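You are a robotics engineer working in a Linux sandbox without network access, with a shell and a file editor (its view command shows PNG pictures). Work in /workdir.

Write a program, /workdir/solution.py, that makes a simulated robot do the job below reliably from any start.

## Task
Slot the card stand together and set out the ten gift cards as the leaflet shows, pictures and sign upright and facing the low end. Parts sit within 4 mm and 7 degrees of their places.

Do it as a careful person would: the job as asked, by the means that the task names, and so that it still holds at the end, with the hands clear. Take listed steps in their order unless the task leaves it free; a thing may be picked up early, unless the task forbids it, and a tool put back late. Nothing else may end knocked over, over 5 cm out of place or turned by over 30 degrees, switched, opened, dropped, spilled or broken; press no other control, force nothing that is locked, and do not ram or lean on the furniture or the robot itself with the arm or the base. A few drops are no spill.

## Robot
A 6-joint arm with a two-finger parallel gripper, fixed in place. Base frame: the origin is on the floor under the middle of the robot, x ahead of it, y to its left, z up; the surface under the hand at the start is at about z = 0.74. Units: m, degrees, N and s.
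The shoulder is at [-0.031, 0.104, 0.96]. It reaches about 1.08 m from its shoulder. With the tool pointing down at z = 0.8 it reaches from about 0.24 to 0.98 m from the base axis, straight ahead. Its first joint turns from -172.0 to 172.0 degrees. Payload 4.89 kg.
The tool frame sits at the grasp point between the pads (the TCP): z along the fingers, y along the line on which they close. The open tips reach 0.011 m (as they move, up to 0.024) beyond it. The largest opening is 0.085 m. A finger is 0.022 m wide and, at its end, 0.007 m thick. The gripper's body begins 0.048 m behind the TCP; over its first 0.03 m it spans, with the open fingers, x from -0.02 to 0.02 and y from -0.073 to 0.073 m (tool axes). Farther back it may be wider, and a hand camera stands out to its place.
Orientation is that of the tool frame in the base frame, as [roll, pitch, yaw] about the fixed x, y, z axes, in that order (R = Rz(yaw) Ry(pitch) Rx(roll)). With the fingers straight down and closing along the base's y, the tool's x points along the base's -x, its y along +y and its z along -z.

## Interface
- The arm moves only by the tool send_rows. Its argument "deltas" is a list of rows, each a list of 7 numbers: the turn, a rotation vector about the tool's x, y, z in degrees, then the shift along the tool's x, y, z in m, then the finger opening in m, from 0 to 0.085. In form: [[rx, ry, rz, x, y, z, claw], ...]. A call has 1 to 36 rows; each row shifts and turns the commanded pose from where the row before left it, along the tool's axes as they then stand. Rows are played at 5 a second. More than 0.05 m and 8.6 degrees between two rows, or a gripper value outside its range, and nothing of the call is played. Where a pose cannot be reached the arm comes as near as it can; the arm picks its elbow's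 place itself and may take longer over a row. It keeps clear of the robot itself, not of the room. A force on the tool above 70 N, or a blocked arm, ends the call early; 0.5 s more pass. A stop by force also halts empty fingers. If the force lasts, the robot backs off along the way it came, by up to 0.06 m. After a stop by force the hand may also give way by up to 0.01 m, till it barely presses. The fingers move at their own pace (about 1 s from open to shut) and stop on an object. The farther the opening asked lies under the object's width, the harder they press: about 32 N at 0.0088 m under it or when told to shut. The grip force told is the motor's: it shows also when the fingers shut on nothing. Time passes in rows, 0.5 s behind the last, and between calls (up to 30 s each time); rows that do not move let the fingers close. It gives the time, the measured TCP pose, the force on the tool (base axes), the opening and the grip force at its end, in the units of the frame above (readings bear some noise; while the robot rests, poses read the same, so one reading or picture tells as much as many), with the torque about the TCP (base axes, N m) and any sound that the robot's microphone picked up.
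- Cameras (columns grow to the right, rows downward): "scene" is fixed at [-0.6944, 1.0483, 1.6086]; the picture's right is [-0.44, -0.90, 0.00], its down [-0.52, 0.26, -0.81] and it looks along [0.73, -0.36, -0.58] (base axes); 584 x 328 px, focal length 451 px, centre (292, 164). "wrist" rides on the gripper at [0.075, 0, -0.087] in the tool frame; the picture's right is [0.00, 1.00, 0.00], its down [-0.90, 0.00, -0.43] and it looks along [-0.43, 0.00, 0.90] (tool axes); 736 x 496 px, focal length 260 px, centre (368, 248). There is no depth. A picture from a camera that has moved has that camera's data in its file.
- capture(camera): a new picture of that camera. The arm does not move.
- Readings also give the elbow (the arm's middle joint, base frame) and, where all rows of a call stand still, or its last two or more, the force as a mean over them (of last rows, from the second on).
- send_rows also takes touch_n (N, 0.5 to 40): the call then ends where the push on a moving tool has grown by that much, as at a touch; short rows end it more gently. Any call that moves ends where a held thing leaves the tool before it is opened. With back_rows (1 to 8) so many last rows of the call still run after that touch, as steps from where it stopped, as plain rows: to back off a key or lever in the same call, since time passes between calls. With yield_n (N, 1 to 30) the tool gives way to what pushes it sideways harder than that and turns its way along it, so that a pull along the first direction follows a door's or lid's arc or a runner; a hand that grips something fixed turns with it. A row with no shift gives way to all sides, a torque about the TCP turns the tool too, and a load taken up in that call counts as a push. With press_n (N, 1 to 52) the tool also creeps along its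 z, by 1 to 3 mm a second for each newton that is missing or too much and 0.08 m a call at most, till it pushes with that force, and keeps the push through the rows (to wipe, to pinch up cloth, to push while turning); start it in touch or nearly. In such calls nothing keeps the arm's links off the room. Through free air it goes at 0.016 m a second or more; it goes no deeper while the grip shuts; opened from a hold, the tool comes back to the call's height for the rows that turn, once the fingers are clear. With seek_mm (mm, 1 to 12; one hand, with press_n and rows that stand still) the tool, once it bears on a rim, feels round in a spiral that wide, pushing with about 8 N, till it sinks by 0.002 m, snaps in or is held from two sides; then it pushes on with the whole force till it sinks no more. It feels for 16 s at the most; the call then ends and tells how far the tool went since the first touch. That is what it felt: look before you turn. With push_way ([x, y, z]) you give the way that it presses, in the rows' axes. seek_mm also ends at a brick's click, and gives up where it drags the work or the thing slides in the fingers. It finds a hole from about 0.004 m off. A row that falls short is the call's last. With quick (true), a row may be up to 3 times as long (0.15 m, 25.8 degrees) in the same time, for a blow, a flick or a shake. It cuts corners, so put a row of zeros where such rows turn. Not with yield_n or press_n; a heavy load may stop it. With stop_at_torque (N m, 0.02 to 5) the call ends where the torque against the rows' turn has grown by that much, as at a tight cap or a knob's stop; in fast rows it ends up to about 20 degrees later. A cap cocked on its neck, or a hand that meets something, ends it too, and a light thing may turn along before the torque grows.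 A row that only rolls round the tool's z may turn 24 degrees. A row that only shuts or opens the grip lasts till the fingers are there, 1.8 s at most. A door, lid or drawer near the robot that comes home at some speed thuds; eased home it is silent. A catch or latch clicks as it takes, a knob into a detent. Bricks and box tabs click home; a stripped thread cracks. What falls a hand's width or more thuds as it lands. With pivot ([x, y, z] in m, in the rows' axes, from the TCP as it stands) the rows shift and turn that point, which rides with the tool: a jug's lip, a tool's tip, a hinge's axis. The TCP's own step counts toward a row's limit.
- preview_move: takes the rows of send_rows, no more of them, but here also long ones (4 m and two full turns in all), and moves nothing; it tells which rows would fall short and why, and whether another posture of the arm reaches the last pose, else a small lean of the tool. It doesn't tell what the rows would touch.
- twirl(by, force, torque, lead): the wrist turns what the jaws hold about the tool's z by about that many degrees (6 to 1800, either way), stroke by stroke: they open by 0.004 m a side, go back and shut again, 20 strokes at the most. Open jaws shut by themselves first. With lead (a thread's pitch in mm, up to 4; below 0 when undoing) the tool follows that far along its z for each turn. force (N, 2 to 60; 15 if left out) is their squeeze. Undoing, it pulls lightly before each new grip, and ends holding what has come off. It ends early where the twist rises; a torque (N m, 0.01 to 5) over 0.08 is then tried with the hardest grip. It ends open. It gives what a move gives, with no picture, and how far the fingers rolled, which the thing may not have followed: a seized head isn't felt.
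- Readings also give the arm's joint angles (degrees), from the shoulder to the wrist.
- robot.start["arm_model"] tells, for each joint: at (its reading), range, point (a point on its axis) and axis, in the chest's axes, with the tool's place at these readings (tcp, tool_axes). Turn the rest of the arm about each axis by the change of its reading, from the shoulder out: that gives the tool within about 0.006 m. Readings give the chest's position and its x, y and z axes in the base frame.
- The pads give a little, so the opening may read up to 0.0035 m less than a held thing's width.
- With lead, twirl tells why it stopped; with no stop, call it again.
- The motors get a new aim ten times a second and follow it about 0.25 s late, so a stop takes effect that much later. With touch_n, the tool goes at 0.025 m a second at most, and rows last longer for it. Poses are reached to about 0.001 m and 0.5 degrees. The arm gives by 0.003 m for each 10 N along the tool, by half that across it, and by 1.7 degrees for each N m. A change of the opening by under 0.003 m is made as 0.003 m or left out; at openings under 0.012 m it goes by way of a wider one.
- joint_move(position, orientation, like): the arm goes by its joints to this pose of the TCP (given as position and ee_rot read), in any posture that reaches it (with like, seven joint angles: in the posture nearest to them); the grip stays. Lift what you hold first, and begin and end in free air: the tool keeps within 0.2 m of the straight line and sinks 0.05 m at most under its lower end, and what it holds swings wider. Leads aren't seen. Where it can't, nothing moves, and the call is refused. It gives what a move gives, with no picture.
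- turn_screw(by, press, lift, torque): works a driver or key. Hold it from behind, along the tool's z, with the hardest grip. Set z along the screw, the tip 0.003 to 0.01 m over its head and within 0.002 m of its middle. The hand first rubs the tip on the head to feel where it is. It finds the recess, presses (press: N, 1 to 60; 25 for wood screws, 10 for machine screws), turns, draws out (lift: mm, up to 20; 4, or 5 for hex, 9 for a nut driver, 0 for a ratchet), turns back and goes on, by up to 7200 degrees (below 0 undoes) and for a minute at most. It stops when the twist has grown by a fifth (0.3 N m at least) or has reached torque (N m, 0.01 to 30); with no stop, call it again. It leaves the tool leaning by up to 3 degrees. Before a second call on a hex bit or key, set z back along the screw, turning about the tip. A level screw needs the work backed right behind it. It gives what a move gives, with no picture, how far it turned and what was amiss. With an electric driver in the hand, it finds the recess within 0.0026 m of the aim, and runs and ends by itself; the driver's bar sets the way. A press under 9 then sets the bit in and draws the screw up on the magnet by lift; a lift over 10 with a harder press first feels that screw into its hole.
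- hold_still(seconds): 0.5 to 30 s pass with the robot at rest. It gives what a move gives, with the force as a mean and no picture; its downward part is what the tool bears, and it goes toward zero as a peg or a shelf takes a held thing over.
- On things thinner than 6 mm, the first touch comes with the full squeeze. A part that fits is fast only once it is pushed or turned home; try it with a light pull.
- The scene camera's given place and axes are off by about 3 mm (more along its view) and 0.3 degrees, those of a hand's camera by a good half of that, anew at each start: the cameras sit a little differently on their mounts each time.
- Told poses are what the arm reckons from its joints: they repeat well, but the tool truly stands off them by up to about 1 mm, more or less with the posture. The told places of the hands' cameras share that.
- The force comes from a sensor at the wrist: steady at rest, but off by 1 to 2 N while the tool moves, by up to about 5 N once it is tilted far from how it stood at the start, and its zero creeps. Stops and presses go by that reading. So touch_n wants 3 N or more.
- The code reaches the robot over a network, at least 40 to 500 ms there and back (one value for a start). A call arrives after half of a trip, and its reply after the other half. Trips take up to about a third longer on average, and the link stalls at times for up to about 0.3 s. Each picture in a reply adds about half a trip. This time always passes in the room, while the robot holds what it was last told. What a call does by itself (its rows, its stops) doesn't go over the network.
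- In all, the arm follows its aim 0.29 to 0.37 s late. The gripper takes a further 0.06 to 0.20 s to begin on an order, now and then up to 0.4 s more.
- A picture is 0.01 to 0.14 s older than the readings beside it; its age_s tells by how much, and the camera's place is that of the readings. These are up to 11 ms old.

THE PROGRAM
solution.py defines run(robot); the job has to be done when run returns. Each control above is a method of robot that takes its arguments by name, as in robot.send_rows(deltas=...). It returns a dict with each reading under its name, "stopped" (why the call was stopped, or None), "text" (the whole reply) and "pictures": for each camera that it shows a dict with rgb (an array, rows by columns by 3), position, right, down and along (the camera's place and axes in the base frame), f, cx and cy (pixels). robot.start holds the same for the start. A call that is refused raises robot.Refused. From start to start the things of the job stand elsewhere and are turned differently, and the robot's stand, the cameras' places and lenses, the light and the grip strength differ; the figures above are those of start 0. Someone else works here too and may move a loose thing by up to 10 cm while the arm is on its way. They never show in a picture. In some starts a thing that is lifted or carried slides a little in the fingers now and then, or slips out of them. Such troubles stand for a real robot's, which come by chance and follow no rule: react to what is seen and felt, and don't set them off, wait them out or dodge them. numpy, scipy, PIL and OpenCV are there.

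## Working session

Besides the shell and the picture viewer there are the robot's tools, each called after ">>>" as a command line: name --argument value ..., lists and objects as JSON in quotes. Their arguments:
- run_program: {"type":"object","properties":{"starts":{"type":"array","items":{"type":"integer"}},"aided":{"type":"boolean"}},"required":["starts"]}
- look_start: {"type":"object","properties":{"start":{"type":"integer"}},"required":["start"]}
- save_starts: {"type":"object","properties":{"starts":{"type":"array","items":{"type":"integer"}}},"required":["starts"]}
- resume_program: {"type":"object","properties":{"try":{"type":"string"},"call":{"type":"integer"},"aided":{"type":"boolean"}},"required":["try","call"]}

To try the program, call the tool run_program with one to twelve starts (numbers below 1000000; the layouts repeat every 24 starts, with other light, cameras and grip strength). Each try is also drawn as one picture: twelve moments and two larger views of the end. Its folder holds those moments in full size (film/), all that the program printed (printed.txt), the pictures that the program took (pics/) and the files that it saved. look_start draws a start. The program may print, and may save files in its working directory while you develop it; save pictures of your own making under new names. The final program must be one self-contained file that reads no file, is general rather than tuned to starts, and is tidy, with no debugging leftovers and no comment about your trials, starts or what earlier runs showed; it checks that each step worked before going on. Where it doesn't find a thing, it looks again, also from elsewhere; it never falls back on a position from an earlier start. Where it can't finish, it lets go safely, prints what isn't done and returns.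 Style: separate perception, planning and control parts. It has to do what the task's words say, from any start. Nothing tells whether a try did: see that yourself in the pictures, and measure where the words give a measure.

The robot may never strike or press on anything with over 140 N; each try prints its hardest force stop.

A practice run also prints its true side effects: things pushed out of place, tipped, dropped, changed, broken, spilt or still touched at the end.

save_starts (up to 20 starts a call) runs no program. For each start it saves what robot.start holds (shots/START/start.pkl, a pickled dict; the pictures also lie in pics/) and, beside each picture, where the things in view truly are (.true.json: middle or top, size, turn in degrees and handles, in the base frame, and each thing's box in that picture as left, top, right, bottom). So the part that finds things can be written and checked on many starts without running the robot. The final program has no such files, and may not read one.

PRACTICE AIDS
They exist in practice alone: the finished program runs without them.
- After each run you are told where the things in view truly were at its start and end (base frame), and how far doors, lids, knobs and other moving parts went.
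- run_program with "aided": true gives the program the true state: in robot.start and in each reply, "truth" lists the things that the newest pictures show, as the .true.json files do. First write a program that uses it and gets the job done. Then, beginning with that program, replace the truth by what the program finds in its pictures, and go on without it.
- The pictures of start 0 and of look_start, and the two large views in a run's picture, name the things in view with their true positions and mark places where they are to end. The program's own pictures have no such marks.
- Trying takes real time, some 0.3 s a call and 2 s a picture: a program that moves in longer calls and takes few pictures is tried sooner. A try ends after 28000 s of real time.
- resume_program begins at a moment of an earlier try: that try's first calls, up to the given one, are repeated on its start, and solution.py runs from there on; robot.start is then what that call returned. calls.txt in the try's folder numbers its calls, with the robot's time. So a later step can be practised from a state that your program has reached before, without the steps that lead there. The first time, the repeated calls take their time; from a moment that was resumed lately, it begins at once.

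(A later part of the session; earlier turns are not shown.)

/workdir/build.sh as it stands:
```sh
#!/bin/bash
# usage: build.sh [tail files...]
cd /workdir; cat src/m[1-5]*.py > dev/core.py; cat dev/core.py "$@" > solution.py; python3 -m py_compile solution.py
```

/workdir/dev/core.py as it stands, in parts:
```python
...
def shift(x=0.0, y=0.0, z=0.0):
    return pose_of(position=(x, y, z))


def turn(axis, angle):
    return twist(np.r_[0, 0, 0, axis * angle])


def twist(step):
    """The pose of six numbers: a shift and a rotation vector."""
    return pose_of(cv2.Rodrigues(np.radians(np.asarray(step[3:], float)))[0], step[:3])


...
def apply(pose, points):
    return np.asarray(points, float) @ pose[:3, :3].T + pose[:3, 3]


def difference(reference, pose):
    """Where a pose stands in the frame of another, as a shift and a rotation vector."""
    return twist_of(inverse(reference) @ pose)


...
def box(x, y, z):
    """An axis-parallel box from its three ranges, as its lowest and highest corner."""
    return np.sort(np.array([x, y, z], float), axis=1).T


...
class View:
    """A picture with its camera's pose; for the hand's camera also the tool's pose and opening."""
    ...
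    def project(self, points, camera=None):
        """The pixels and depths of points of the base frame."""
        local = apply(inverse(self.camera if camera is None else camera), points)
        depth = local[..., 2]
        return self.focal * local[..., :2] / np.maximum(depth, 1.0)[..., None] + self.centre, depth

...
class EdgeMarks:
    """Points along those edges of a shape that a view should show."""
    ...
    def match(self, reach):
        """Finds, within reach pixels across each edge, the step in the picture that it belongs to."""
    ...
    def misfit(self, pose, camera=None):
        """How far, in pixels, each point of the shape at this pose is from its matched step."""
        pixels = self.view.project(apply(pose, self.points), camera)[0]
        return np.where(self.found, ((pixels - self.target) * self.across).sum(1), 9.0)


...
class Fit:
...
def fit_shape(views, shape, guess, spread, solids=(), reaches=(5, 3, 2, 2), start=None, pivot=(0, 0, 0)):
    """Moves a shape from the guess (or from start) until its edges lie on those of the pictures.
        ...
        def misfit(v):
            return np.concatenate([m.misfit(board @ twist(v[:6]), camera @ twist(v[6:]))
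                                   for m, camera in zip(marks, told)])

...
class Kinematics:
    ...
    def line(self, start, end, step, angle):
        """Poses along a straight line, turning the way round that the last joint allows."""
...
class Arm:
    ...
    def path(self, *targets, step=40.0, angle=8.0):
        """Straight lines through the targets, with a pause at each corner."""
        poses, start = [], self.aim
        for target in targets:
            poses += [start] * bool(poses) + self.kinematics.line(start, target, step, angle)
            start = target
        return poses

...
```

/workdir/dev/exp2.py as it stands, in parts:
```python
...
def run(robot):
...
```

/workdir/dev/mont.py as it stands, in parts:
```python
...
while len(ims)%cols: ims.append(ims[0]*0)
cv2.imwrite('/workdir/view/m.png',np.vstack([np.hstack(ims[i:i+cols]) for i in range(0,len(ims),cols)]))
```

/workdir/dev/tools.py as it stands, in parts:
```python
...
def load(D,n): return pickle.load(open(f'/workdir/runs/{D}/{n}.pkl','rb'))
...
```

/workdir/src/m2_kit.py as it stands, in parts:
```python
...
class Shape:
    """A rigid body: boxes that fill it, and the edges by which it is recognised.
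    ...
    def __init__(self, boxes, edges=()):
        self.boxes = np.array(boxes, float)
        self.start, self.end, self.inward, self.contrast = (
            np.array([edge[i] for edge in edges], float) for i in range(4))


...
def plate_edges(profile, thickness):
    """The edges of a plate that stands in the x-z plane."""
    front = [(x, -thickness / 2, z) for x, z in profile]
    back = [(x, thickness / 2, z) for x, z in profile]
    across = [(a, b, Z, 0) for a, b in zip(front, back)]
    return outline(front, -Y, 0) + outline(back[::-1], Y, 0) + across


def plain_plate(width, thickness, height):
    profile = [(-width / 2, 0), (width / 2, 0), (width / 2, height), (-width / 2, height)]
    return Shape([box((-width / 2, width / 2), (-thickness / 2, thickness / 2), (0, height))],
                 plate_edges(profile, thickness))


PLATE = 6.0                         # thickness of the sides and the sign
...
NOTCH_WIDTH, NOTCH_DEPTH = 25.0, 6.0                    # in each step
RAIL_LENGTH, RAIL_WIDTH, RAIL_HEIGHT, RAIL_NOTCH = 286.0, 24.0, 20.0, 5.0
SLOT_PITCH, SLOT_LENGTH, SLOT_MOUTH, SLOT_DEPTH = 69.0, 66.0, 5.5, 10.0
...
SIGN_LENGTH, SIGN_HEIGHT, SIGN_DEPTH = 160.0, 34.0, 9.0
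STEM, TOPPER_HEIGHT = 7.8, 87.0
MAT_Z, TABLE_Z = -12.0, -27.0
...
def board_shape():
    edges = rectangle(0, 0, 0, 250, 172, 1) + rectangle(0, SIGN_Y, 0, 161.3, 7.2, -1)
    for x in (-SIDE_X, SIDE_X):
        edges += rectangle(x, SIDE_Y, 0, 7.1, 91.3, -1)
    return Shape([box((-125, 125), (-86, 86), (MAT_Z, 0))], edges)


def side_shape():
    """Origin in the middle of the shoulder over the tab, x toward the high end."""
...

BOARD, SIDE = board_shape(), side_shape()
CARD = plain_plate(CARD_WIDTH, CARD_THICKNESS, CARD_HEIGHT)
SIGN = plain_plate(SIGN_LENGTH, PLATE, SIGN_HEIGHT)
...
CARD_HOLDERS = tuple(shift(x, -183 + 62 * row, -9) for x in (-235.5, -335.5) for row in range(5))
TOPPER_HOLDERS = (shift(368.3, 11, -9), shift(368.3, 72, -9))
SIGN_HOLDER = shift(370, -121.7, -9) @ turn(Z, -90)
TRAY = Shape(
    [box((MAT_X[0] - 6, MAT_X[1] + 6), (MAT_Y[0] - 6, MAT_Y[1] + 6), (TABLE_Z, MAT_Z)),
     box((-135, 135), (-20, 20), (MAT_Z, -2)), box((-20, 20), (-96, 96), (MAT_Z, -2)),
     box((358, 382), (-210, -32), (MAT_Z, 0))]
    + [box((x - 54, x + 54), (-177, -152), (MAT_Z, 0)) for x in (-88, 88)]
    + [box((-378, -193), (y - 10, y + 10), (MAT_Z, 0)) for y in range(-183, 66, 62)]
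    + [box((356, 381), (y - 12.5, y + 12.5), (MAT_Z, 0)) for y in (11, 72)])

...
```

>>> resume_program --try "009_start6" --call 59 --aided true

```text
start 6: the program ran to its end; ended at 313 s after 100 calls; force stops 0; side effects: none; picture: runs/010_start6/film.png
truly, at the start (base frame, m): stepped side middle [0.185, 0.564, 0.814], turned -135.0 degrees; stepped side middle [0.31, 0.44, 0.814], turned 45.0 degrees; three slot rail middle [0.503, 0.395, 0.765], turned 45.0 degrees; four slot rail middle [0.542, 0.356, 0.765], turned 45.0 degrees; socket rail middle [0.463, 0.435, 0.765], turned 45.0 degrees; pink gift card middle [0.131, 0.859, 0.802], turned -45.0 degrees; green gift card middle [0.114, 0.7, 0.802], turned -45.0 degrees; yellow gift card middle [0.174, 0.903, 0.802], turned -45.0 degrees; blue gift card middle [0.07, 0.656, 0.802], turned -45.0 degrees; purple gift card middle [0.087, 0.815, 0.802], turned -45.0 degrees; orange gift card middle [0.245, 0.832, 0.802], turned -45.0 degrees; teal gift card middle [-0.001, 0.727, 0.802], turned -45.0 degrees; red gift card middle [0.201, 0.788, 0.802], turned -45.0 degrees; black gift card middle [0.043, 0.771, 0.802], turned -45.0 degrees; white gift card middle [0.157, 0.744, 0.802], turned -45.0 degrees; stand sign middle [0.54, 0.271, 0.775], turned -135.0 degrees
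truly, at the end (base frame, m): stepped side middle [0.301, 0.697, 0.814], turned -45.0 degrees; stepped side middle [0.442, 0.556, 0.814], turned -45.0 degrees; three slot rail middle [0.338, 0.593, 0.785], turned 135.0 degrees; four slot rail middle [0.372, 0.626, 0.827], turned 135.0 degrees; socket rail middle [0.405, 0.66, 0.869], turned 135.0 degrees; pink gift card middle [0.132, 0.86, 0.802], turned -45.0 degrees; green gift card middle [0.115, 0.702, 0.802], turned -45.0 degrees; yellow gift card middle [0.175, 0.904, 0.802], turned -45.0 degrees; blue gift card middle [0.071, 0.658, 0.802], turned -45.0 degrees; purple gift card middle [0.088, 0.816, 0.802], turned -45.0 degrees; orange gift card middle [0.246, 0.833, 0.802], turned -45.0 degrees; teal gift card middle [0.0, 0.728, 0.802], turned -45.0 degrees; red gift card middle [0.202, 0.789, 0.802], turned -45.0 degrees; black gift card middle [0.044, 0.772, 0.802], turned -45.0 degrees; white gift card middle [0.158, 0.745, 0.802], turned -45.0 degrees; stand sign middle [0.54, 0.271, 0.775], turned -135.0 degrees
im [-0.06  1.05 13.9 ] F [-0.14  0.14 -0.4 ] T [-0.01 -0.05  0.01] w 24.0
69 z9: part [-0.1   0.76  9.87 -4.01 -0.43 -0.17] aim [0.03 1.   8.99] F [-0.   -0.28  1.2 ] T [-0.03 -0.14  0.01] w 24.0
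70 z7: part [-0.19  0.76  8.47 -4.01 -0.63 -0.18] aim [0.03 1.06 6.98] F [-0.57  0.42  3.9 ] T [-0.   -0.23  0.02] w 24.0
71 z5: part [-0.14  0.69  8.37 -4.01 -0.53 -0.18] aim [0.04 1.02 4.98] F [-0.42  1.27  7.4 ] T [ 0.02 -0.22 -0.02] w 24.0
72 retry: part [ 0.33  0.72 13.77 -3.91 -0.23 -0.17] aim [ 0.53  1.05 14.  ] F [-0.28 -0.42 -0.3 ] T [ 0.04 -0.1   0.01] w 24.0
73 z9: part [ 0.26  0.62 10.57 -4.01  0.27 -0.15] aim [0.53 1.   8.99] F [0.35 0.78 3.3 ] T [-0.08  0.17  0.  ] w 24.0
74 z7: part [ 0.36  0.52 10.47 -4.11  0.17 -0.15] aim [0.53 1.06 6.98] F [0.   1.98 7.2 ] T [-0.06  0.15  0.  ] w 24.0
75 retry: part [-0.75  1.21 14.27 -3.91 -0.13 -0.16] aim [-0.47  1.05 14.  ] F [-0.07 -0.07 -0.6 ] T [-0.01 -0.07  0.01] w 24.0
76 z9: part [-0.58  0.93  8.97 -3.91 -0.23 -0.17] aim [-0.47  1.    8.99] F [-0.07 -0.07 -0.1 ] T [-0.   -0.07  0.01] w 24.0
77 z7: part [-0.73  0.65  7.07 -3.91 -0.23 -0.17] aim [-0.47  1.06  6.98] F [ 0.21 -0.07  0.  ] T [ 0.01 -0.04  0.02] w 24.0
78 z5: part [-0.67  0.48  5.57 -4.01 -0.43 -0.17] aim [-0.46  1.02  4.98] F [0.21 0.07 2.1 ] T [-0.02 -0.15  0.02] w 24.0
79 z3: part [-0.59  0.56  4.27 -4.21 -0.23 -0.17] aim [-0.46  1.08  2.97] F [-0.21  0.5   4.4 ] T [-0.06 -0.28  0.01] w 24.0
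80 retry: part [ 0.01  1.58 13.77 -4.11  0.17 -0.15] aim [ 0.03  1.55 13.96] F [-0.21 -0.07 -0.4 ] T [-0.01 -0.09  0.01] w 24.0
81 z9: part [-0.28  1.29  9.27 -4.11  0.17 -0.15] aim [0.03 1.5  8.95] F [ 0.14  0.14 -0.4 ] T [-0.04 -0.02  0.02] w 24.0
82 z7: part [-0.42  1.29  6.87 -4.11  0.17 -0.15] aim [0.03 1.56 6.94] F [ 0.28 -0.   -0.4 ] T [-0.02 -0.02  0.  ] w 24.0
83 z5: part [-0.46  1.22  4.67 -4.11  0.07 -0.16] aim [0.03 1.52 4.94] F [0.57 0.14 0.  ] T [-0.01 -0.03  0.02] w 24.0
84 z3: part [-0.54  1.08  4.17 -4.11 -0.13 -0.06] aim [0.04 1.58 2.93] F [-0.14  0.42  4.  ] T [ 0.07 -0.17  0.03] w 24.0
85 z1: part [-0.54  1.11  4.17 -4.01 -0.13 -0.06] aim [0.04 1.54 0.93] F [-0.21  1.2   7.1 ] T [ 0.12 -0.16  0.02] w 24.0
86 open: part [-0.47  1.04  4.27 -4.01 -0.13 -0.06] aim [0.04 1.54 0.93] F [ 0.49 -0.07  0.3 ] T [0.   0.01 0.01] w 29.3
   fit#17 three slot rail v[11] d=[ 0.32  0.11  1.48 -0.48  0.05 -0.06] sup=1.00 n=243
[([1.3, -36.2, 17.6], 179.9, 0)] [([-98.4, 11.3, 46.6], -0.1, 0), ([101.0, 11.1, 46.7], -0.1, 0)]
calls 100 views 17 real 222
```

```bash
cd /workdir && head -90 runs/010_start6/printed.txt | cut -c1-170; cat > dev/m2.py <<'E'
import cv2,numpy as np,sys,glob
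D=glob.glob(f'/workdir/runs/{sys.argv[1]}*')[0]; names=sys.argv[2].split(','); cols=int(sys.argv[3]) if len(sys.argv)>3 else 2
sc=float(sys.argv[4]) if len(sys.argv)>4 else 1
ims=[]
for n in names:
    im=cv2.imread(f'{D}/v{int(n):03d}.png'); im=cv2.resize(im,(736,496)) if im.shape[0]!=496 else im
    if sc!=1: im=cv2.resize(im,None,fx=sc,fy=sc,interpolation=cv2.INTER_AREA if sc<1 else cv2.INTER_CUBIC)
    cv2.putText(im,n,(5,25),0,0.8,(0,0,255),2); ims.append(im)
while len(ims)%cols: ims.append(ims[0]*0)
cv2.imwrite('/workdir/view/m.png',np.vstack([np.hstack(ims[i:i+cols]) for i in range(0,len(ims),cols)]))
E
python3 dev/m2.py 010 2,6,12,13,14,15 2
```

```text
dict_keys(['stopped', 'text', 'clock', 'position', 'ee_rot', 'wrist_force', 'torque', 'grip_width', 'grip_force', 'joint angles', 'elbow', "joints allow a turn about the 
   fit#0 socket rail v[0] d=[ 0.11 -0.46  0.39 -0.01 -0.    0.01] sup=0.95 n=244
[([201.4, -59.7, -2.4], 89.9, 0)] [200.46 -58.89   8.39  -0.    -0.01  90.01]
4 pre: part [-1.61 -0.06  0.53  0.    0.29 -0.07] aim [-1.61 -0.06  0.53] F [-0.35 -0.07 -0.  ] T [ 0.04 -0.05  0.01] w 36.0
6 shut: part [-1.66 -0.01  0.63 -0.1   0.19 -0.07] aim [-1.61 -0.06  0.53] F [-0.42  0.28  0.5 ] T [-0.01 -0.16  0.02] w 24.0
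weight [ 0.1 -0.1 -1.7]
   fit#1 socket rail v[1] d=[-0.3   0.17 -0.01 -0.   -0.1  -0.02] sup=1.00 n=216
   fit#2 socket rail v[2] d=[ 0.05 -0.02  0.03 -0.02  0.01 -0.01] sup=0.89 n=215
   fit#3 SIDE v[2] d=[ 0.2  -0.12 -0.07  0.11 -0.    0.01] sup=0.95 n=22
   fit#4 SIDE v[2] d=[-0.25 -0.34 -0.16 -0.25 -0.   -0.11] sup=0.90 n=117
notches [[-99.77  58.54 101.93]
 [ 99.64  57.84 101.84]]
11 above: part [ 0.98 -0.07 13.61 -0.02 -0.19 -0.1 ] aim [ 0.18 -0.04 13.94] F [-0.    0.57 -0.3 ] T [-0.06 -0.03  0.01] w 24.0
12 z9: part [ 0.1  -0.38 10.22 -0.12 -0.69 -0.1 ] aim [-0.04 -0.04  9.04] F [ 0.07 -0.49  2.3 ] T [-0.03 -0.28  0.01] w 24.0
13 z7: part [ 0.69 -0.51  8.52 -0.12 -0.79  0.  ] aim [-0.04 -0.04  7.04] F [-0.14 -0.    3.4 ] T [-0.06 -0.39  0.05] w 24.0
14 z5: part [ 0.38 -0.54  8.22 -0.22 -0.69  0.  ] aim [-0.04 -0.04  5.04] F [-0.    0.57  6.7 ] T [-0.03 -0.35  0.04] w 24.0
15 retry: part [ 0.78 -0.11 14.1  -0.22  0.11  0.  ] aim [ 0.47 -0.04 14.04] F [-0.28 -0.14 -0.9 ] T [-0.06 -0.07  0.02] w 24.0
16 z9: part [ 0.77  0.17  9.4  -0.22  0.11  0.  ] aim [ 0.46 -0.04  9.04] F [-0.21  0.35 -0.2 ] T [-0.13 -0.05  0.  ] w 24.0
17 z7: part [ 0.56  0.24  7.4  -0.22  0.11  0.  ] aim [ 0.46 -0.04  7.04] F [-0.42 -0.    0.  ] T [-0.06 -0.1   0.01] w 24.0
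18 z5: part [ 0.19 -0.04  6.09 -0.22  0.51  0.01] aim [ 0.46 -0.04  5.04] F [-0.28 -0.    2.2 ] T [-0.06  0.17  0.01] w 24.0
19 z3: part [ 0.24  0.17  5.39 -0.22  0.61 -0.09] aim [ 0.45 -0.04  3.04] F [ 0.07 -0.21  5.1 ] T [ 0.08  0.3  -0.01] w 24.0
20 retry: part [-0.   -0.61 14.   -0.22  0.11  0.  ] aim [-0.53 -0.04 14.04] F [ 0.5  -0.07 -0.8 ] T [-0.06  0.04 -0.01] w 24.0
21 z9: part [-0.5  -0.26  8.9  -0.22  0.11  0.  ] aim [-0.54 -0.04  9.04] F [-0.07 -0.64 -0.5 ] T [ 0.03 -0.03  0.  ] w 24.0
22 z7: part [-0.21 -0.11  7.   -0.22  0.11  0.  ] aim [-0.54 -0.04  7.04] F [-0.49 -0.21 -0.6 ] T [-0.04 -0.11  0.  ] w 24.0
23 z5: part [-0.06 -0.33  5.81 -0.22 -0.29  0.  ] aim [-0.54 -0.04  5.04] F [-0.21 -0.07  1.9 ] T [-0.06 -0.23  0.03] w 24.0
24 z3: part [-0.13 -0.35  5.12 -0.32 -0.59  0.  ] aim [-0.55 -0.04  3.04] F [-0.35  0.07  3.5 ] T [-0.08 -0.39  0.03] w 24.0
25 z1: part [-0.08 -0.42  4.21 -0.32 -0.49  0.  ] aim [-0.45 -0.04  1.04] F [-0.43  0.71  6.7 ] T [-0.04 -0.34  0.03] w 24.0
26 open: part [-0.08 -0.42  4.21 -0.32 -0.49  0.  ] aim [-0.45 -0.04  1.04] F [ 0.14 -0.14  0.7 ] T [-0.06 -0.    0.01] w 29.3
   fit#5 socket rail v[3] d=[ 0.06  0.8   4.52 -1.5  -1.08 -0.04] sup=0.86 n=242
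[([0.7, 57.8, 104.7], 179.9, 5)] [([-98.4, 11.3, 46.6], -0.1, 0), ([101.7, 10.4, 46.7], -0.1, 0)]
   fit#6 four slot rail v[4] d=[-0.03 -0.63  0.05 -0.02 -0.   -0.  ] sup=0.89 n=262
[([313.1, -59.8, -2.3], 89.9, 0)] [312.63 -59.03   8.05  -0.01  -0.02  90.  ]
31 pre: part [ 0.41 -0.37  0.27  0.11 -0.11  0.24] aim [ 0.06 -0.05  0.01] F [-0.5   0.07  1.  ] T [ 0.03 -0.06  0.02] w 36.0
33 shut: part [ 0.44 -0.37  0.27  0.11 -0.21  0.24] aim [ 0.06 -0.05  0.01] F [-0.99  0.14  1.  ] T [ 0.02 -0.19  0.03] w 24.0
weight [ 0.5  0.1 -2.1]
   fit#7 four slot rail v[5] d=[ 0.08  0.3   0.15 -0.14 -0.01 -0.24] sup=1.00 n=224
   fit#8 four slot rail v[6] d=[ 0.07 -0.    0.34 -0.01  0.55 -0.09] sup=0.72 n=227
   fit#9 SIDE v[6] d=[ 0.   -0.05 -0.03  0.16 -0.    0.  ] sup=0.00 n=3
   fit#10 SIDE v[6] d=[ 0.31 -0.38  0.06 -0.04  0.04  0.02] sup=0.80 n=138
notches [[-99.98  11.35  59.97]
 [ 99.99  11.44  60.06]]
38 above: part [-0.32  0.68 13.45 -3.95 -0.07 -0.26] aim [-0.06  1.02 13.9 ] F [-0.07 -0.07 -0.2 ] T [ 0.02 -0.05  0.02] w 24.0
39 z9: part [-0.43  0.48 10.45 -4.15  0.32 -0.04] aim [-0.01  1.08  8.99] F [-0.07  0.92  3.7 ] T [-0.07  0.01 -0.13] w 24.0
40 z7: part [-0.36  0.41 10.45 -4.15  0.32 -0.04] aim [0.   1.05 6.99] F [0.   2.12 6.5 ] T [-0.04  0.04 -0.09] w 24.0
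41 retry: part [ 0.24  1.18 13.45 -3.95  0.21  0.25] aim [ 0.54  1.02 14.01] F [ 0.21  0.35 -0.4 ] T [-0.03 -0.03  0.  ] w 24.0
42 z9: part [ 0.37  0.79  9.45 -4.06  0.51  0.26] aim [0.49 1.09 8.99] F [-0.35  0.5   1.5 ] T [-0.06  0.11  0.02] w 24.0
43 z7: part [ 0.16  1.15  7.65 -4.06  0.51  0.26] aim [0.5  1.05 6.99] F [-0.14  0.14  1.4 ] T [-0.04  0.11  0.01] w 24.0
44 z5: part [ 0.08  0.79  6.45 -4.06  0.51  0.26] aim [0.52 1.02 4.99] F [-0.64 -0.07  3.2 ] T [0.03 0.03 0.01] w 24.0
45 z3: part [ 0.25  0.76  6.45 -4.16  0.41  0.26] aim [0.54 1.08 2.98] F [-0.14  0.99  7.3 ] T [0.04 0.08 0.01] w 24.0
46 retry: part [-0.18  0.19 14.15 -3.95  0.21  0.25] aim [-0.46  1.02 14.  ] F [-0.07  0.35 -0.4 ] T [-0.04 -0.06 -0.01] w 24.0
47 z9: part [-0.73  0.51  9.65 -4.05 -0.08  0.14] aim [-0.51  1.08  8.98] F [-0.   -0.28  1.2 ] T [-0.   -0.21 -0.01] w 24.0
48 z7: part [-0.28  0.37  7.75 -4.05 -0.18  0.14] aim [-0.5   1.05  6.98] F [0.07 0.21 1.5 ] T [-0.08 -0.23  0.  ] w 24.0
49 z5: part [-0.52  0.27  6.65 -4.15 -0.09  0.14] aim [-0.48  1.01  4.98] F [-0.28  1.13  4.7 ] T [-0.12 -0.16 -0.01] w 24.0
50 retry: part [-0.25  1.25 13.25 -3.95  0.21  0.25] aim [ 0.04  1.52 13.97] F [-0.28  0.42 -1.1 ] T [-0.05 -0.08  0.  ] w 24.0
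51 z9: part [-0.04  1.03  8.55 -3.95  0.21  0.25] aim [-0.02  1.58  8.95] F [ 0.28  0.28 -0.4 ] T [-0.01  0.01  0.01] w 24.0
52 z7: part [ 0.03  1.11  6.65 -3.95  0.21  0.25] aim [0.   1.55 6.95] F [ 0.43  0.57 -0.4 ] T [-0.07  0.03  0.01] w 24.0
53 z5: part [-0.41  0.86  5.45 -4.06  0.51  0.16] aim [0.02 1.51 4.95] F [0.42 0.42 1.8 ] T [-0.05  0.19  0.  ] w 24.0
54 z3: part [-0.2   0.93  4.45 -4.06  0.51  0.26] aim [0.04 1.58 2.94] F [-0.07  0.5   3.5 ] T [-0.06  0.1   0.03] w 24.0
55 z1: part [-0.03  0.91  4.45 -4.16  0.41  0.26] aim [-0.04  1.55  0.94] F [0.28 1.13 7.2 ] T [-0.01  0.11  0.01] w 24.0
56 open: part [-0.1   0.83  4.45 -4.16  0.41  0.26] aim [-0.04  1.55  0.94] F [-0.42  0.28  0.6 ] T [-0.02 -0.09  0.01] w 29.3
   fit#11 four slot rail v[7] d=[ 0.86  0.92  4.03 -1.78  1.27  0.33] sup=0.79 n=262
[([1.3, 10.5, 62.6], 179.9, 5)] [([-98.4, 11.3, 46.6], -0.1, 0), ([101.0, 11.1, 46.7], -0.1, 0)]
   fit#12 three slot rail v[8] d=[ 0.1  -0.41  0.34 -0.02  0.    0.02] sup=0.95 n=239
[([257.9, -59.8, -2.3], 89.9, 0)] [256.41 -58.9    8.34  -0.02  -0.01  90.02]
61 pre: part [-0.14  0.06  0.08 -0.09  0.08 -0.08] aim [-0.03  0.04  0.03] F [-0.64 -0.49  0.3 ] T [ 0.09 -0.08  0.02] w 36.5
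63 shut: part [-0.11  0.06  0.18 -0.09 -0.02  0.02] aim [-0.03  0.04  0.03] F [-1.13 -0.56  0.5 ] T [ 0.09 -0.19  0.02] w 24.0
weight [ 0.5  1.1 -1.1]
   fit#13 three slot rail v[9] d=[ 0.08  0.2   0.33 -0.    0.08 -0.08] sup=1.00 n=216
   fit#14 three slot rail v[10] d=[ 0.01 -0.01 -0.02 -0.   -0.01 -0.01] sup=0.89 n=216
   fit#15 SIDE v[10] d=[ 0.   -0.07 -0.04  0.03 -0.    0.01] sup=0.00 n=4
   fit#16 SIDE v[10] d=[ 0.24 -0.44 -0.13 -0.07 -0.02 -0.  ] sup=0.85 n=122
notches [[-100.22  -35.65   17.96]
 [ 100.07  -35.67   17.85]]
68 above: part [-0.3   0.93 13.77 -3.91 -0.23 -0.17] aim [-0.06  1.05 13.9 ] F [-0.14  0.14 -0.4 ] T [-0.01 -0.05  0.01] w 24.0
69 z9: part [-0.1   0.76  9.87 -4.01 -0.43 -0.17] aim [0.03 1.   8.99] F [-0.   -0.28  1.2 ] T [-0.03 -0.14  0.01] w 24.0
70 z7: part [-0.19  0.76  8.47 -4.01 -0.63 -0.18] aim [0.03 1.06 6.98] F [-0.57  0.42  3.9 ] T [-0.   -0.23  0.02] w 24.0
71 z5: part [-0.14  0.69  8.37 -4.01 -0.53 -0.18] aim [0.04 1.02 4.98] F [-0.42  1.27  7.4 ] T [ 0.02 -0.22 -0.02] w 24.0
72 retry: part [ 0.33  0.72 13.77 -3.91 -0.23 -0.17] aim [ 0.53  1.05 14.  ] F [-0.28 -0.42 -0.3 ] T [ 0.04 -0.1   0.01] w 24.0
73 z9: part [ 0.26  0.62 10.57 -4.01  0.27 -0.15] aim [0.53 1.   8.99] F [0.35 0.78 3.3 ] T [-0.08  0.17  0.  ] w 24.0
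74 z7: part [ 0.36  0.52 10.47 -4.11  0.17 -0.15] aim [0.53 1.06 6.98] F [0.   1.98 7.2 ] T [-0.06  0.15  0.  ] w 24.0
75 retry: part [-0.75  1.21 14.27 -3.91 -0.13 -0.16] aim [-0.47  1.05 14.  ] F [-0.07 -0.07 -0.6 ] T [-0.01 -0.07  0.01] w 24.0
76 z9: part [-0.58  0.93  8.97 -3.91 -0.23 -0.17] aim [-0.47  1.    8.99] F [-0.07 -0.07 -0.1 ] T [-0.   -0.07  0.01] w 24.0
77 z7: part [-0.73  0.65  7.07 -3.91 -0.23 -0.17] aim [-0.47  1.06  6.98] F [ 0.21 -0.07  0.  ] T [ 0.01 -0.04  0.02] w 24.0
78 z5: part [-0.67  0.48  5.57 -4.01 -0.43 -0.17] aim [-0.46  1.02  4.98] F [0.21 0.07 2.1 ] T [-0.02 -0.15  0.02] w 24.0
79 z3: part [-0.59  0.56  4.27 -4.21 -0.23 -0.17] aim [-0.46  1.08  2.97] F [-0.21  0.5   4.4 ] T [-0.06 -0.28  0.01] w 24.0
80 retry: part [ 0.01  1.58 13.77 -4.11  0.17 -0.15] aim [ 0.03  1.55 13.96] F [-0.21 -0.07 -0.4 ] T [-0.01 -0.09  0.01] w 24.0
81 z9: part [-0.28  1.29  9.27 -4.11  0.17 -0.15] aim [0.03 1.5  8.95] F [ 0.14  0.14 -0.4 ] T [-0.04 -0.02  0.02] w 24.0
82 z7: part [-0.42  1.29  6.87 -4.11  0.17 -0.15] aim [0.03 1.56 6.94] F [ 0.28 -0.   -0.4 ] T [-0.02 -0.02  0.  ] w 24.0
83 z5: part [-0.46  1.22  4.67 -4.11  0.07 -0.16] aim [0.03 1.52 4.94] F [0.57 0.14 0.  ] T [-0.01 -0.03  0.02] w 24.0
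84 z3: part [-0.54  1.08  4.17 -4.11 -0.13 -0.06] aim [0.04 1.58 2.93] F [-0.14  0.42  4.  ] T [ 0.07 -0.17  0.03] w 24.0
```

View /workdir/view/m.png

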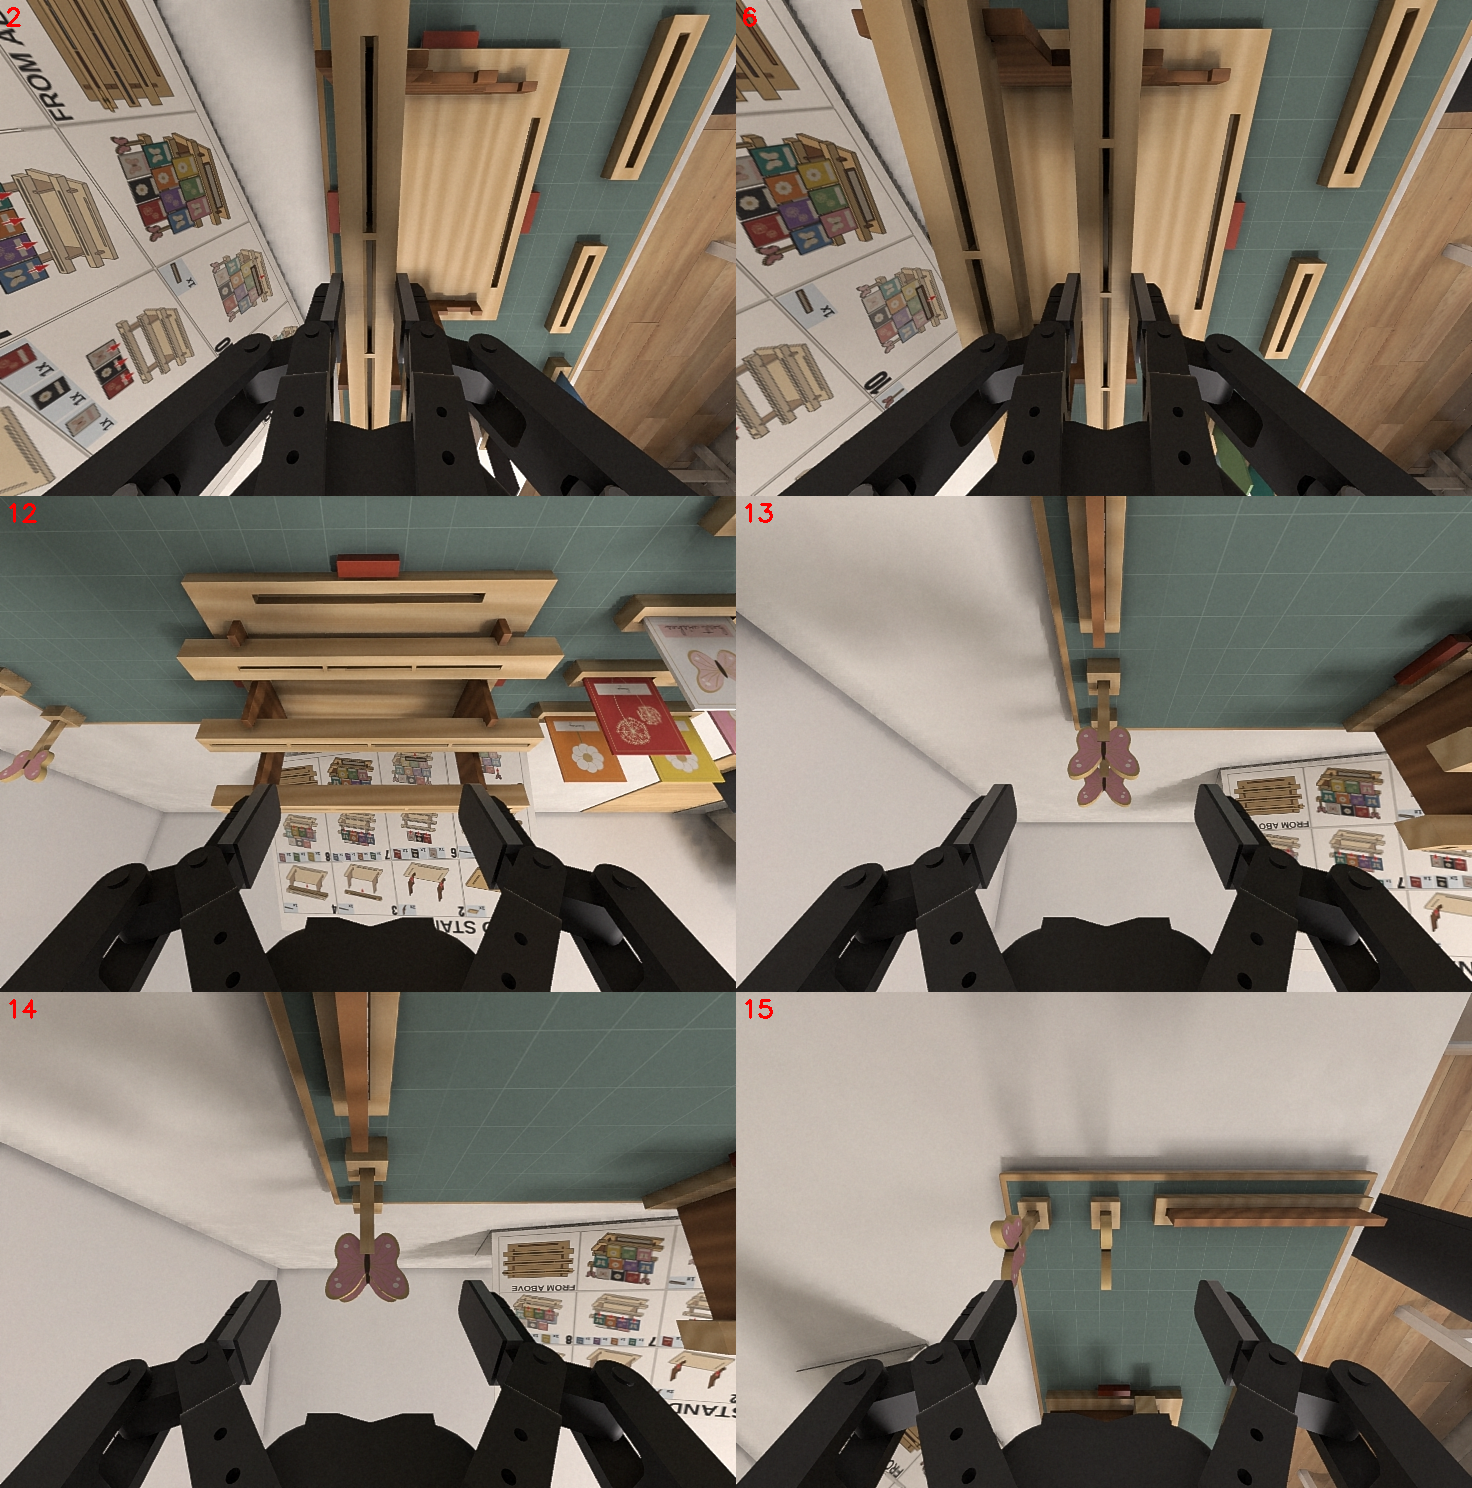

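```bash
cd /workdir && cat > dev/lg.py <<'E'
"""helpers to load a run's log"""
import sys,glob,pickle; sys.path.insert(0,'/workdir/dev')
from core import *
np.set_printoptions(precision=2,suppress=True,linewidth=200)
def loadrun(n):
    D=glob.glob(f'/workdir/runs/{int(n):03d}_*')[0]; L=pickle.load(open(D+'/log.pkl','rb'))
    class VS:
        def __getitem__(s,i):
            v=View.__new__(View); v.__dict__.update(L['views'][i]); v.rgb=cv2.imread(f'{D}/v{i:03d}.png')[...,::-1].copy(); return v
        def __len__(s): return len(L['views'])
    return L,VS()
def rectify(v,frame,ur,vr,s=8,grid=10,gain=1.3):
    "frame's x-z plane"
    U,V=np.meshgrid(np.arange(ur[0],ur[1],1/s),np.arange(vr[1],vr[0],-1/s))
    q=v.project(apply(frame,np.stack([U,0*U,V],-1)))[0].astype(np.float32)
    im=cv2.convertScaleAbs(cv2.remap(v.rgb[...,::-1].copy(),q[...,0],q[...,1],cv2.INTER_CUBIC),alpha=gain); ov=im.copy()
    if grid:
        for a in range(int(np.ceil(ur[0]/grid))*grid,int(ur[1]),grid):
            x=int((a-ur[0])*s); cv2.line(ov,(x,0),(x,im.shape[0]),(255,255,0),1)
            for i in (im,ov): cv2.putText(i,str(a),(x+2,12),0,0.4,(0,0,255),1)
        for a in range(int(np.ceil(vr[0]/grid))*grid,int(vr[1]),grid):
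            y=int((vr[1]-a)*s); cv2.line(ov,(0,y),(im.shape[1],y),(255,255,0),1)
            for i in (im,ov): cv2.putText(i,str(a),(2,y-2),0,0.4,(0,0,255),1)
    return cv2.addWeighted(im,0.7,ov,0.3,0)
def overlay(v,shape,pose,solids=(),s=3,pad=25,gain=1.3,size=None):
    m=EdgeMarks(v,shape,pose,solids).match(2)
    allp=v.project(apply(pose,np.r_[shape.start,shape.end]))[0]
    P=m.pixels if len(m.pixels)>3 else allp
    lo=np.clip(P.min(0)-pad,0,None).astype(int); hi=np.minimum(P.max(0)+pad,v.rgb.shape[1::-1]).astype(int)
    if size: s=min(size[0]/(hi-lo)[0],size[1]/(hi-lo)[1])
    im=cv2.convertScaleAbs(cv2.resize(v.rgb[lo[1]:hi[1],lo[0]:hi[0],::-1],None,fx=s,fy=s,interpolation=cv2.INTER_CUBIC),alpha=gain)
    r=m.misfit(pose)
    for p,e in zip(m.pixels,r):
        cv2.circle(im,tuple(np.round(((p-lo+.5)*s-.5)*16).astype(int)),20,(0,255,0) if abs(e)<.9 else (0,0,255),-1,cv2.LINE_AA,4)
    if size:
        out=np.zeros((size[1],size[0],3),np.uint8); im=im[:size[1],:size[0]]; out[:im.shape[0],:im.shape[1]]=im; im=out
    return im
def save(ims,cols=99,name='a'):
    h=max(i.shape[0] for i in ims); 
    rows=[np.hstack([np.pad(i,((0,h-i.shape[0]),(0,2),(0,0))) for i in ims[k:k+cols]]) for k in range(0,len(ims),cols)]
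    w=max(r.shape[1] for r in rows)
    cv2.imwrite(f'/workdir/view/{name}.png',np.vstack([np.pad(r,((0,2),(0,w-r.shape[1]),(0,0))) for r in rows]))
E
python3 - <<'E'
import sys; sys.path.insert(0,'/workdir/dev')
from lg import *
L,V=loadrun(10); kit=twist([362.65,619.52,767.36,-0.01,0.01,-44.94])
f=kit@shift(368.3,11-3,0)
save([rectify(V[14],f,(-28,28),(-8,88)),rectify(V[13],f,(-28,28),(-8,88)),rectify(V[15],kit@shift(368.3,11,76)@turn(X,-90),(-28,50),(-20,76)),rectify(V[15],kit@shift(368.3,11,0)@turn(X,-90),(-18,18),(-20,76))])
E
```

```text
(no output)
```

View /workdir/view/a.png

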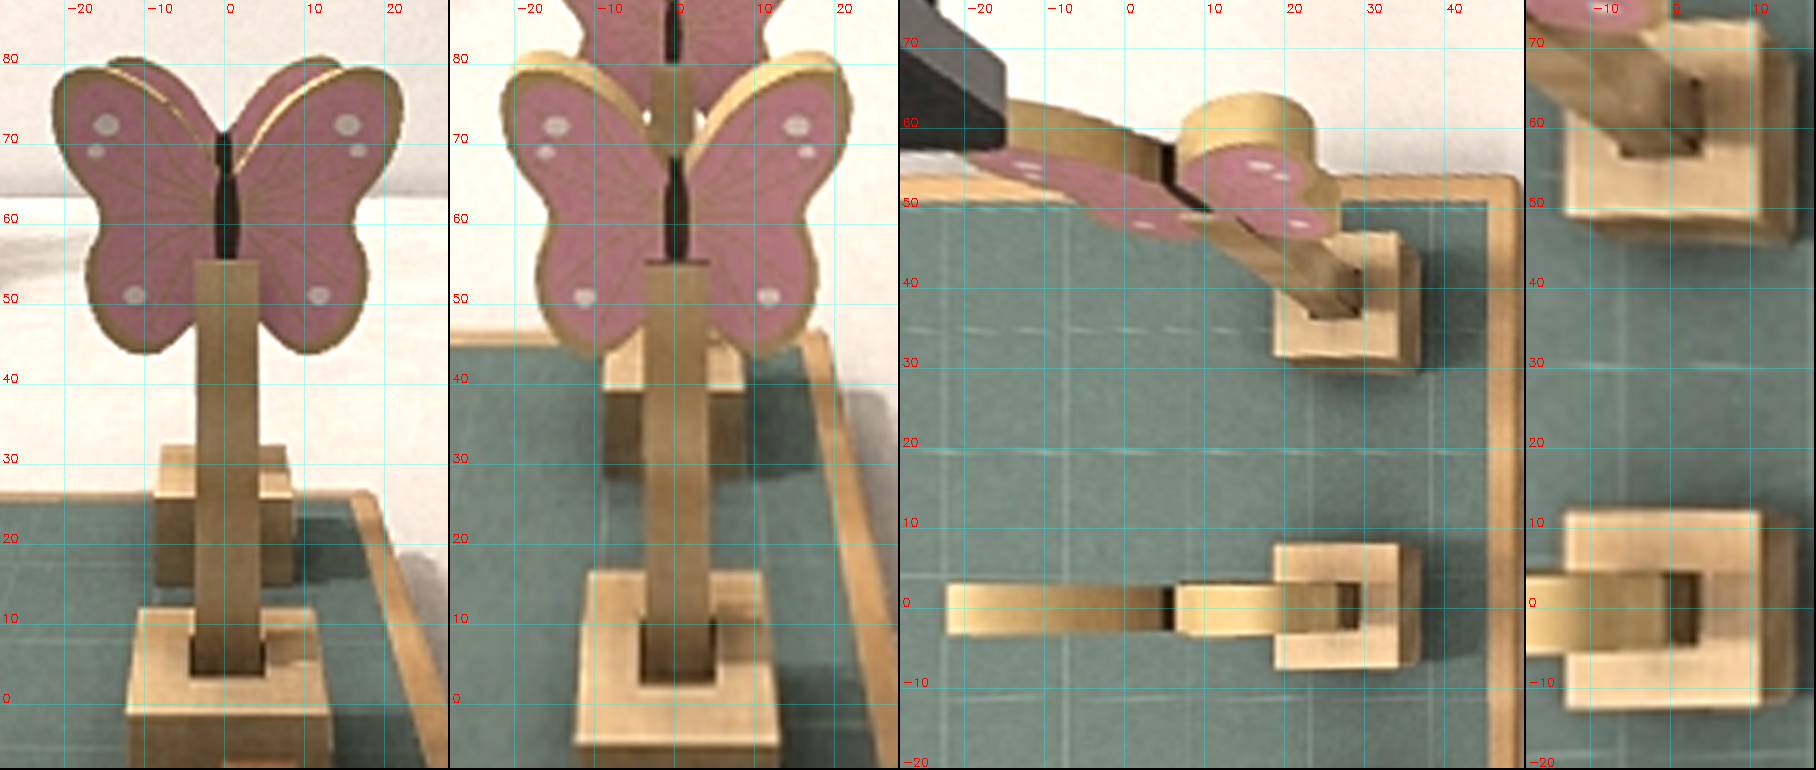

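```bash
cd /workdir && python3 - <<'E'
import re
p='src/m2_kit.py'; s=open(p).read()
s=s.replace("RAIL_LENGTH, RAIL_WIDTH, RAIL_HEIGHT, RAIL_NOTCH = 286.0, 24.0, 20.0, 5.0","RAIL_LENGTH, RAIL_WIDTH, RAIL_HEIGHT, RAIL_NOTCH = 286.0, 24.0, 20.0, 4.0")
s=s.replace("STEM, TOPPER_HEIGHT = 7.8, 87.0","STEM = 7.8")
s=s.replace('''BOARD, SIDE = board_shape(), side_shape()
''','''def topper_shape():
    """Origin under the stem, the wings along x."""
    wing = [(4, 56.5), (7, 53.7), (10.5, 52.8), (14.5, 54.5), (17.2, 59), (17.4, 64), (15.7, 69), (20.3, 77.5),
            (21.7, 82.5), (20, 87), (16.5, 88.5), (10, 85.8), (5, 80.5), (1.5, 75)]
    stem = plain_plate(STEM, STEM, 64.5)
    wings = plate_edges(wing + [(-x, z) for x, z in wing[::-1]], PLATE)
    half = PLATE / 2
    boxes = [stem.boxes[0], box((-15.5, 15.5), (-half, half), (56.5, 75))]
    boxes += [box((8 * side, 19.5 * side), (-half, half), (76, 84)) for side in (-1, 1)]
    return Shape(boxes, stem.edges + [edge for edge in wings[:-2 * len(wing)] if edge[0][0] * edge[1][0] > 0])


BOARD, SIDE, TOPPER = board_shape(), side_shape(), topper_shape()
''')
s=s.replace('''        self.boxes = np.array(boxes, float)
''','''        self.boxes, self.edges = np.array(boxes, float), list(edges)
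''')
s=s.replace("TOPPER_HOLDERS = (shift(368.3, 11, -9), shift(368.3, 72, -9))","TOPPER_HOLDERS = (shift(368.6, 11, -9), shift(368.6, 72, -9))")
s=s.replace("    + [box((356, 381), (y - 12.5, y + 12.5), (MAT_Z, 0)) for y in (11, 72)])","    + [box((356, 381), (y - 12.5, y + 12.5), (MAT_Z, 4)) for y in (11, 72)]\n    + [box((-260, 260), (y, y + 50), (TABLE_Z, y - 120)) for y in range(140, 400, 50)])")
open(p,'w').write(s)
E
cat dev/leafpos.py; python3 - <<'E'
import sys; sys.path.insert(0,'/workdir/dev')
import subprocess; subprocess.run('./build.sh',cwd='/workdir',shell=True)
from lg import *
L,V=loadrun(10); kit=twist([362.65,619.52,767.36,-0.01,0.01,-44.94])
f=fit_shape([V[13],V[14],V[15],V[16]],TOPPER,kit@TOPPER_HOLDERS[0],(1,1,1,2,2,2),[(kit,TRAY.boxes)]); print(difference(kit,f.pose),f.support)
for i in (13,14,15,16):
    g=fit_shape([V[i]],TOPPER,kit@TOPPER_HOLDERS[0],(.5,.5,.3,2,2,2),[(kit,TRAY.boxes)]); print(difference(kit,g.pose),g.support,g.count)
    g=fit_shape([V[i]],TOPPER,kit@TOPPER_HOLDERS[1],(.5,.5,.3,2,2,2),[(kit,TRAY.boxes),(f.pose,TOPPER.boxes)]); print('   ',difference(kit,g.pose),g.support,g.count)
    g=fit_shape([V[i]],SIGN,kit@SIGN_HOLDER,(.5,.5,.5,4,.2,.3),[(kit,TRAY.boxes)]); print('   sign',difference(kit@SIGN_HOLDER,g.pose),g.support,g.count)
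save([overlay(V[i],TOPPER,f.pose,[(kit,TRAY.boxes)],size=(400,600)) for i in (13,14,15,16)])
E
```

```text
import pickle,numpy as np
def ray(s,u,v):
    p=pickle.load(open(f'shots/{s}/start.pkl','rb'))['pictures']['scene']
    return p['position'],p['along']+p['right']*(u-p['cx'])/p['f']+p['down']*(v-p['cy'])/p['f']
blue={7:(0.14,0.656),6:(0.07,0.656),1:(0.105,0.692),14:(0.07,0.727)}
a=np.radians(-45);R=np.array([[np.cos(a),np.sin(a),0],[-np.sin(a),np.cos(a),0],[0,0,1]])
obs={'TL':{7:(930-584,680-656),6:(104,708-656),1:(645-584,181),14:(1262-1168,63)},'TR':{7:(1063-584,740-656),1:(738-584,47),14:(1440-1168,12)},'BR':{7:(1010-584,837-656),1:(803-584,121),14:(1456-1168,119)}}
for k,o in obs.items():
    A=np.zeros((3,3));b=np.zeros(3)
    for s,(u,v) in o.items():
        c,d=ray(s,u,v);c=R@(c-np.array([*blue[s],0]));d=R@d;d/=np.linalg.norm(d)
        M=np.eye(3)-np.outer(d,d);A+=M;b+=M@c
    print(k,np.linalg.solve(A,b).round(3))
[368.74  10.01  -8.74  -0.57  -0.18  -0.07] 0.8305647840531561
[368.61  10.7   -8.55   0.11  -0.1   -0.05] 0.8255813953488372 86
    [368.56  71.98  -8.82  -0.09  -0.06  -0.46] 0.7407407407407407 54
   sign [-0.32  0.37  0.55 -0.39  0.06 -0.04] 1.0 75
[368.63  10.47  -8.26   2.1   -0.09   0.97] 0.7863247863247863 117
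    [368.65  71.93  -8.64  -0.3    0.04  -0.12] 0.9 30
   sign [ 0.2   0.24  0.85 -0.24  0.09 -0.24] 0.9264705882352942 68
[368.69  11.52  -8.98   0.42   0.86  -0.19] 0.7708333333333334 48
    [368.43  71.23  -8.97   0.21   0.2    0.49] 0.84375 64
   sign [-0.35  0.22 -0.2  -0.75 -0.03  0.07] 0.9529411764705882 85
[368.55  10.81  -8.98   0.02  -0.5    0.21] 0.9230769230769231 52
    [368.95  70.95  -8.99   0.12  -0.04  -0.52] 0.8688524590163934 61
   sign [-0.67  0.7   0.    0.21  0.04 -0.03] 0.9880952380952381 84
```

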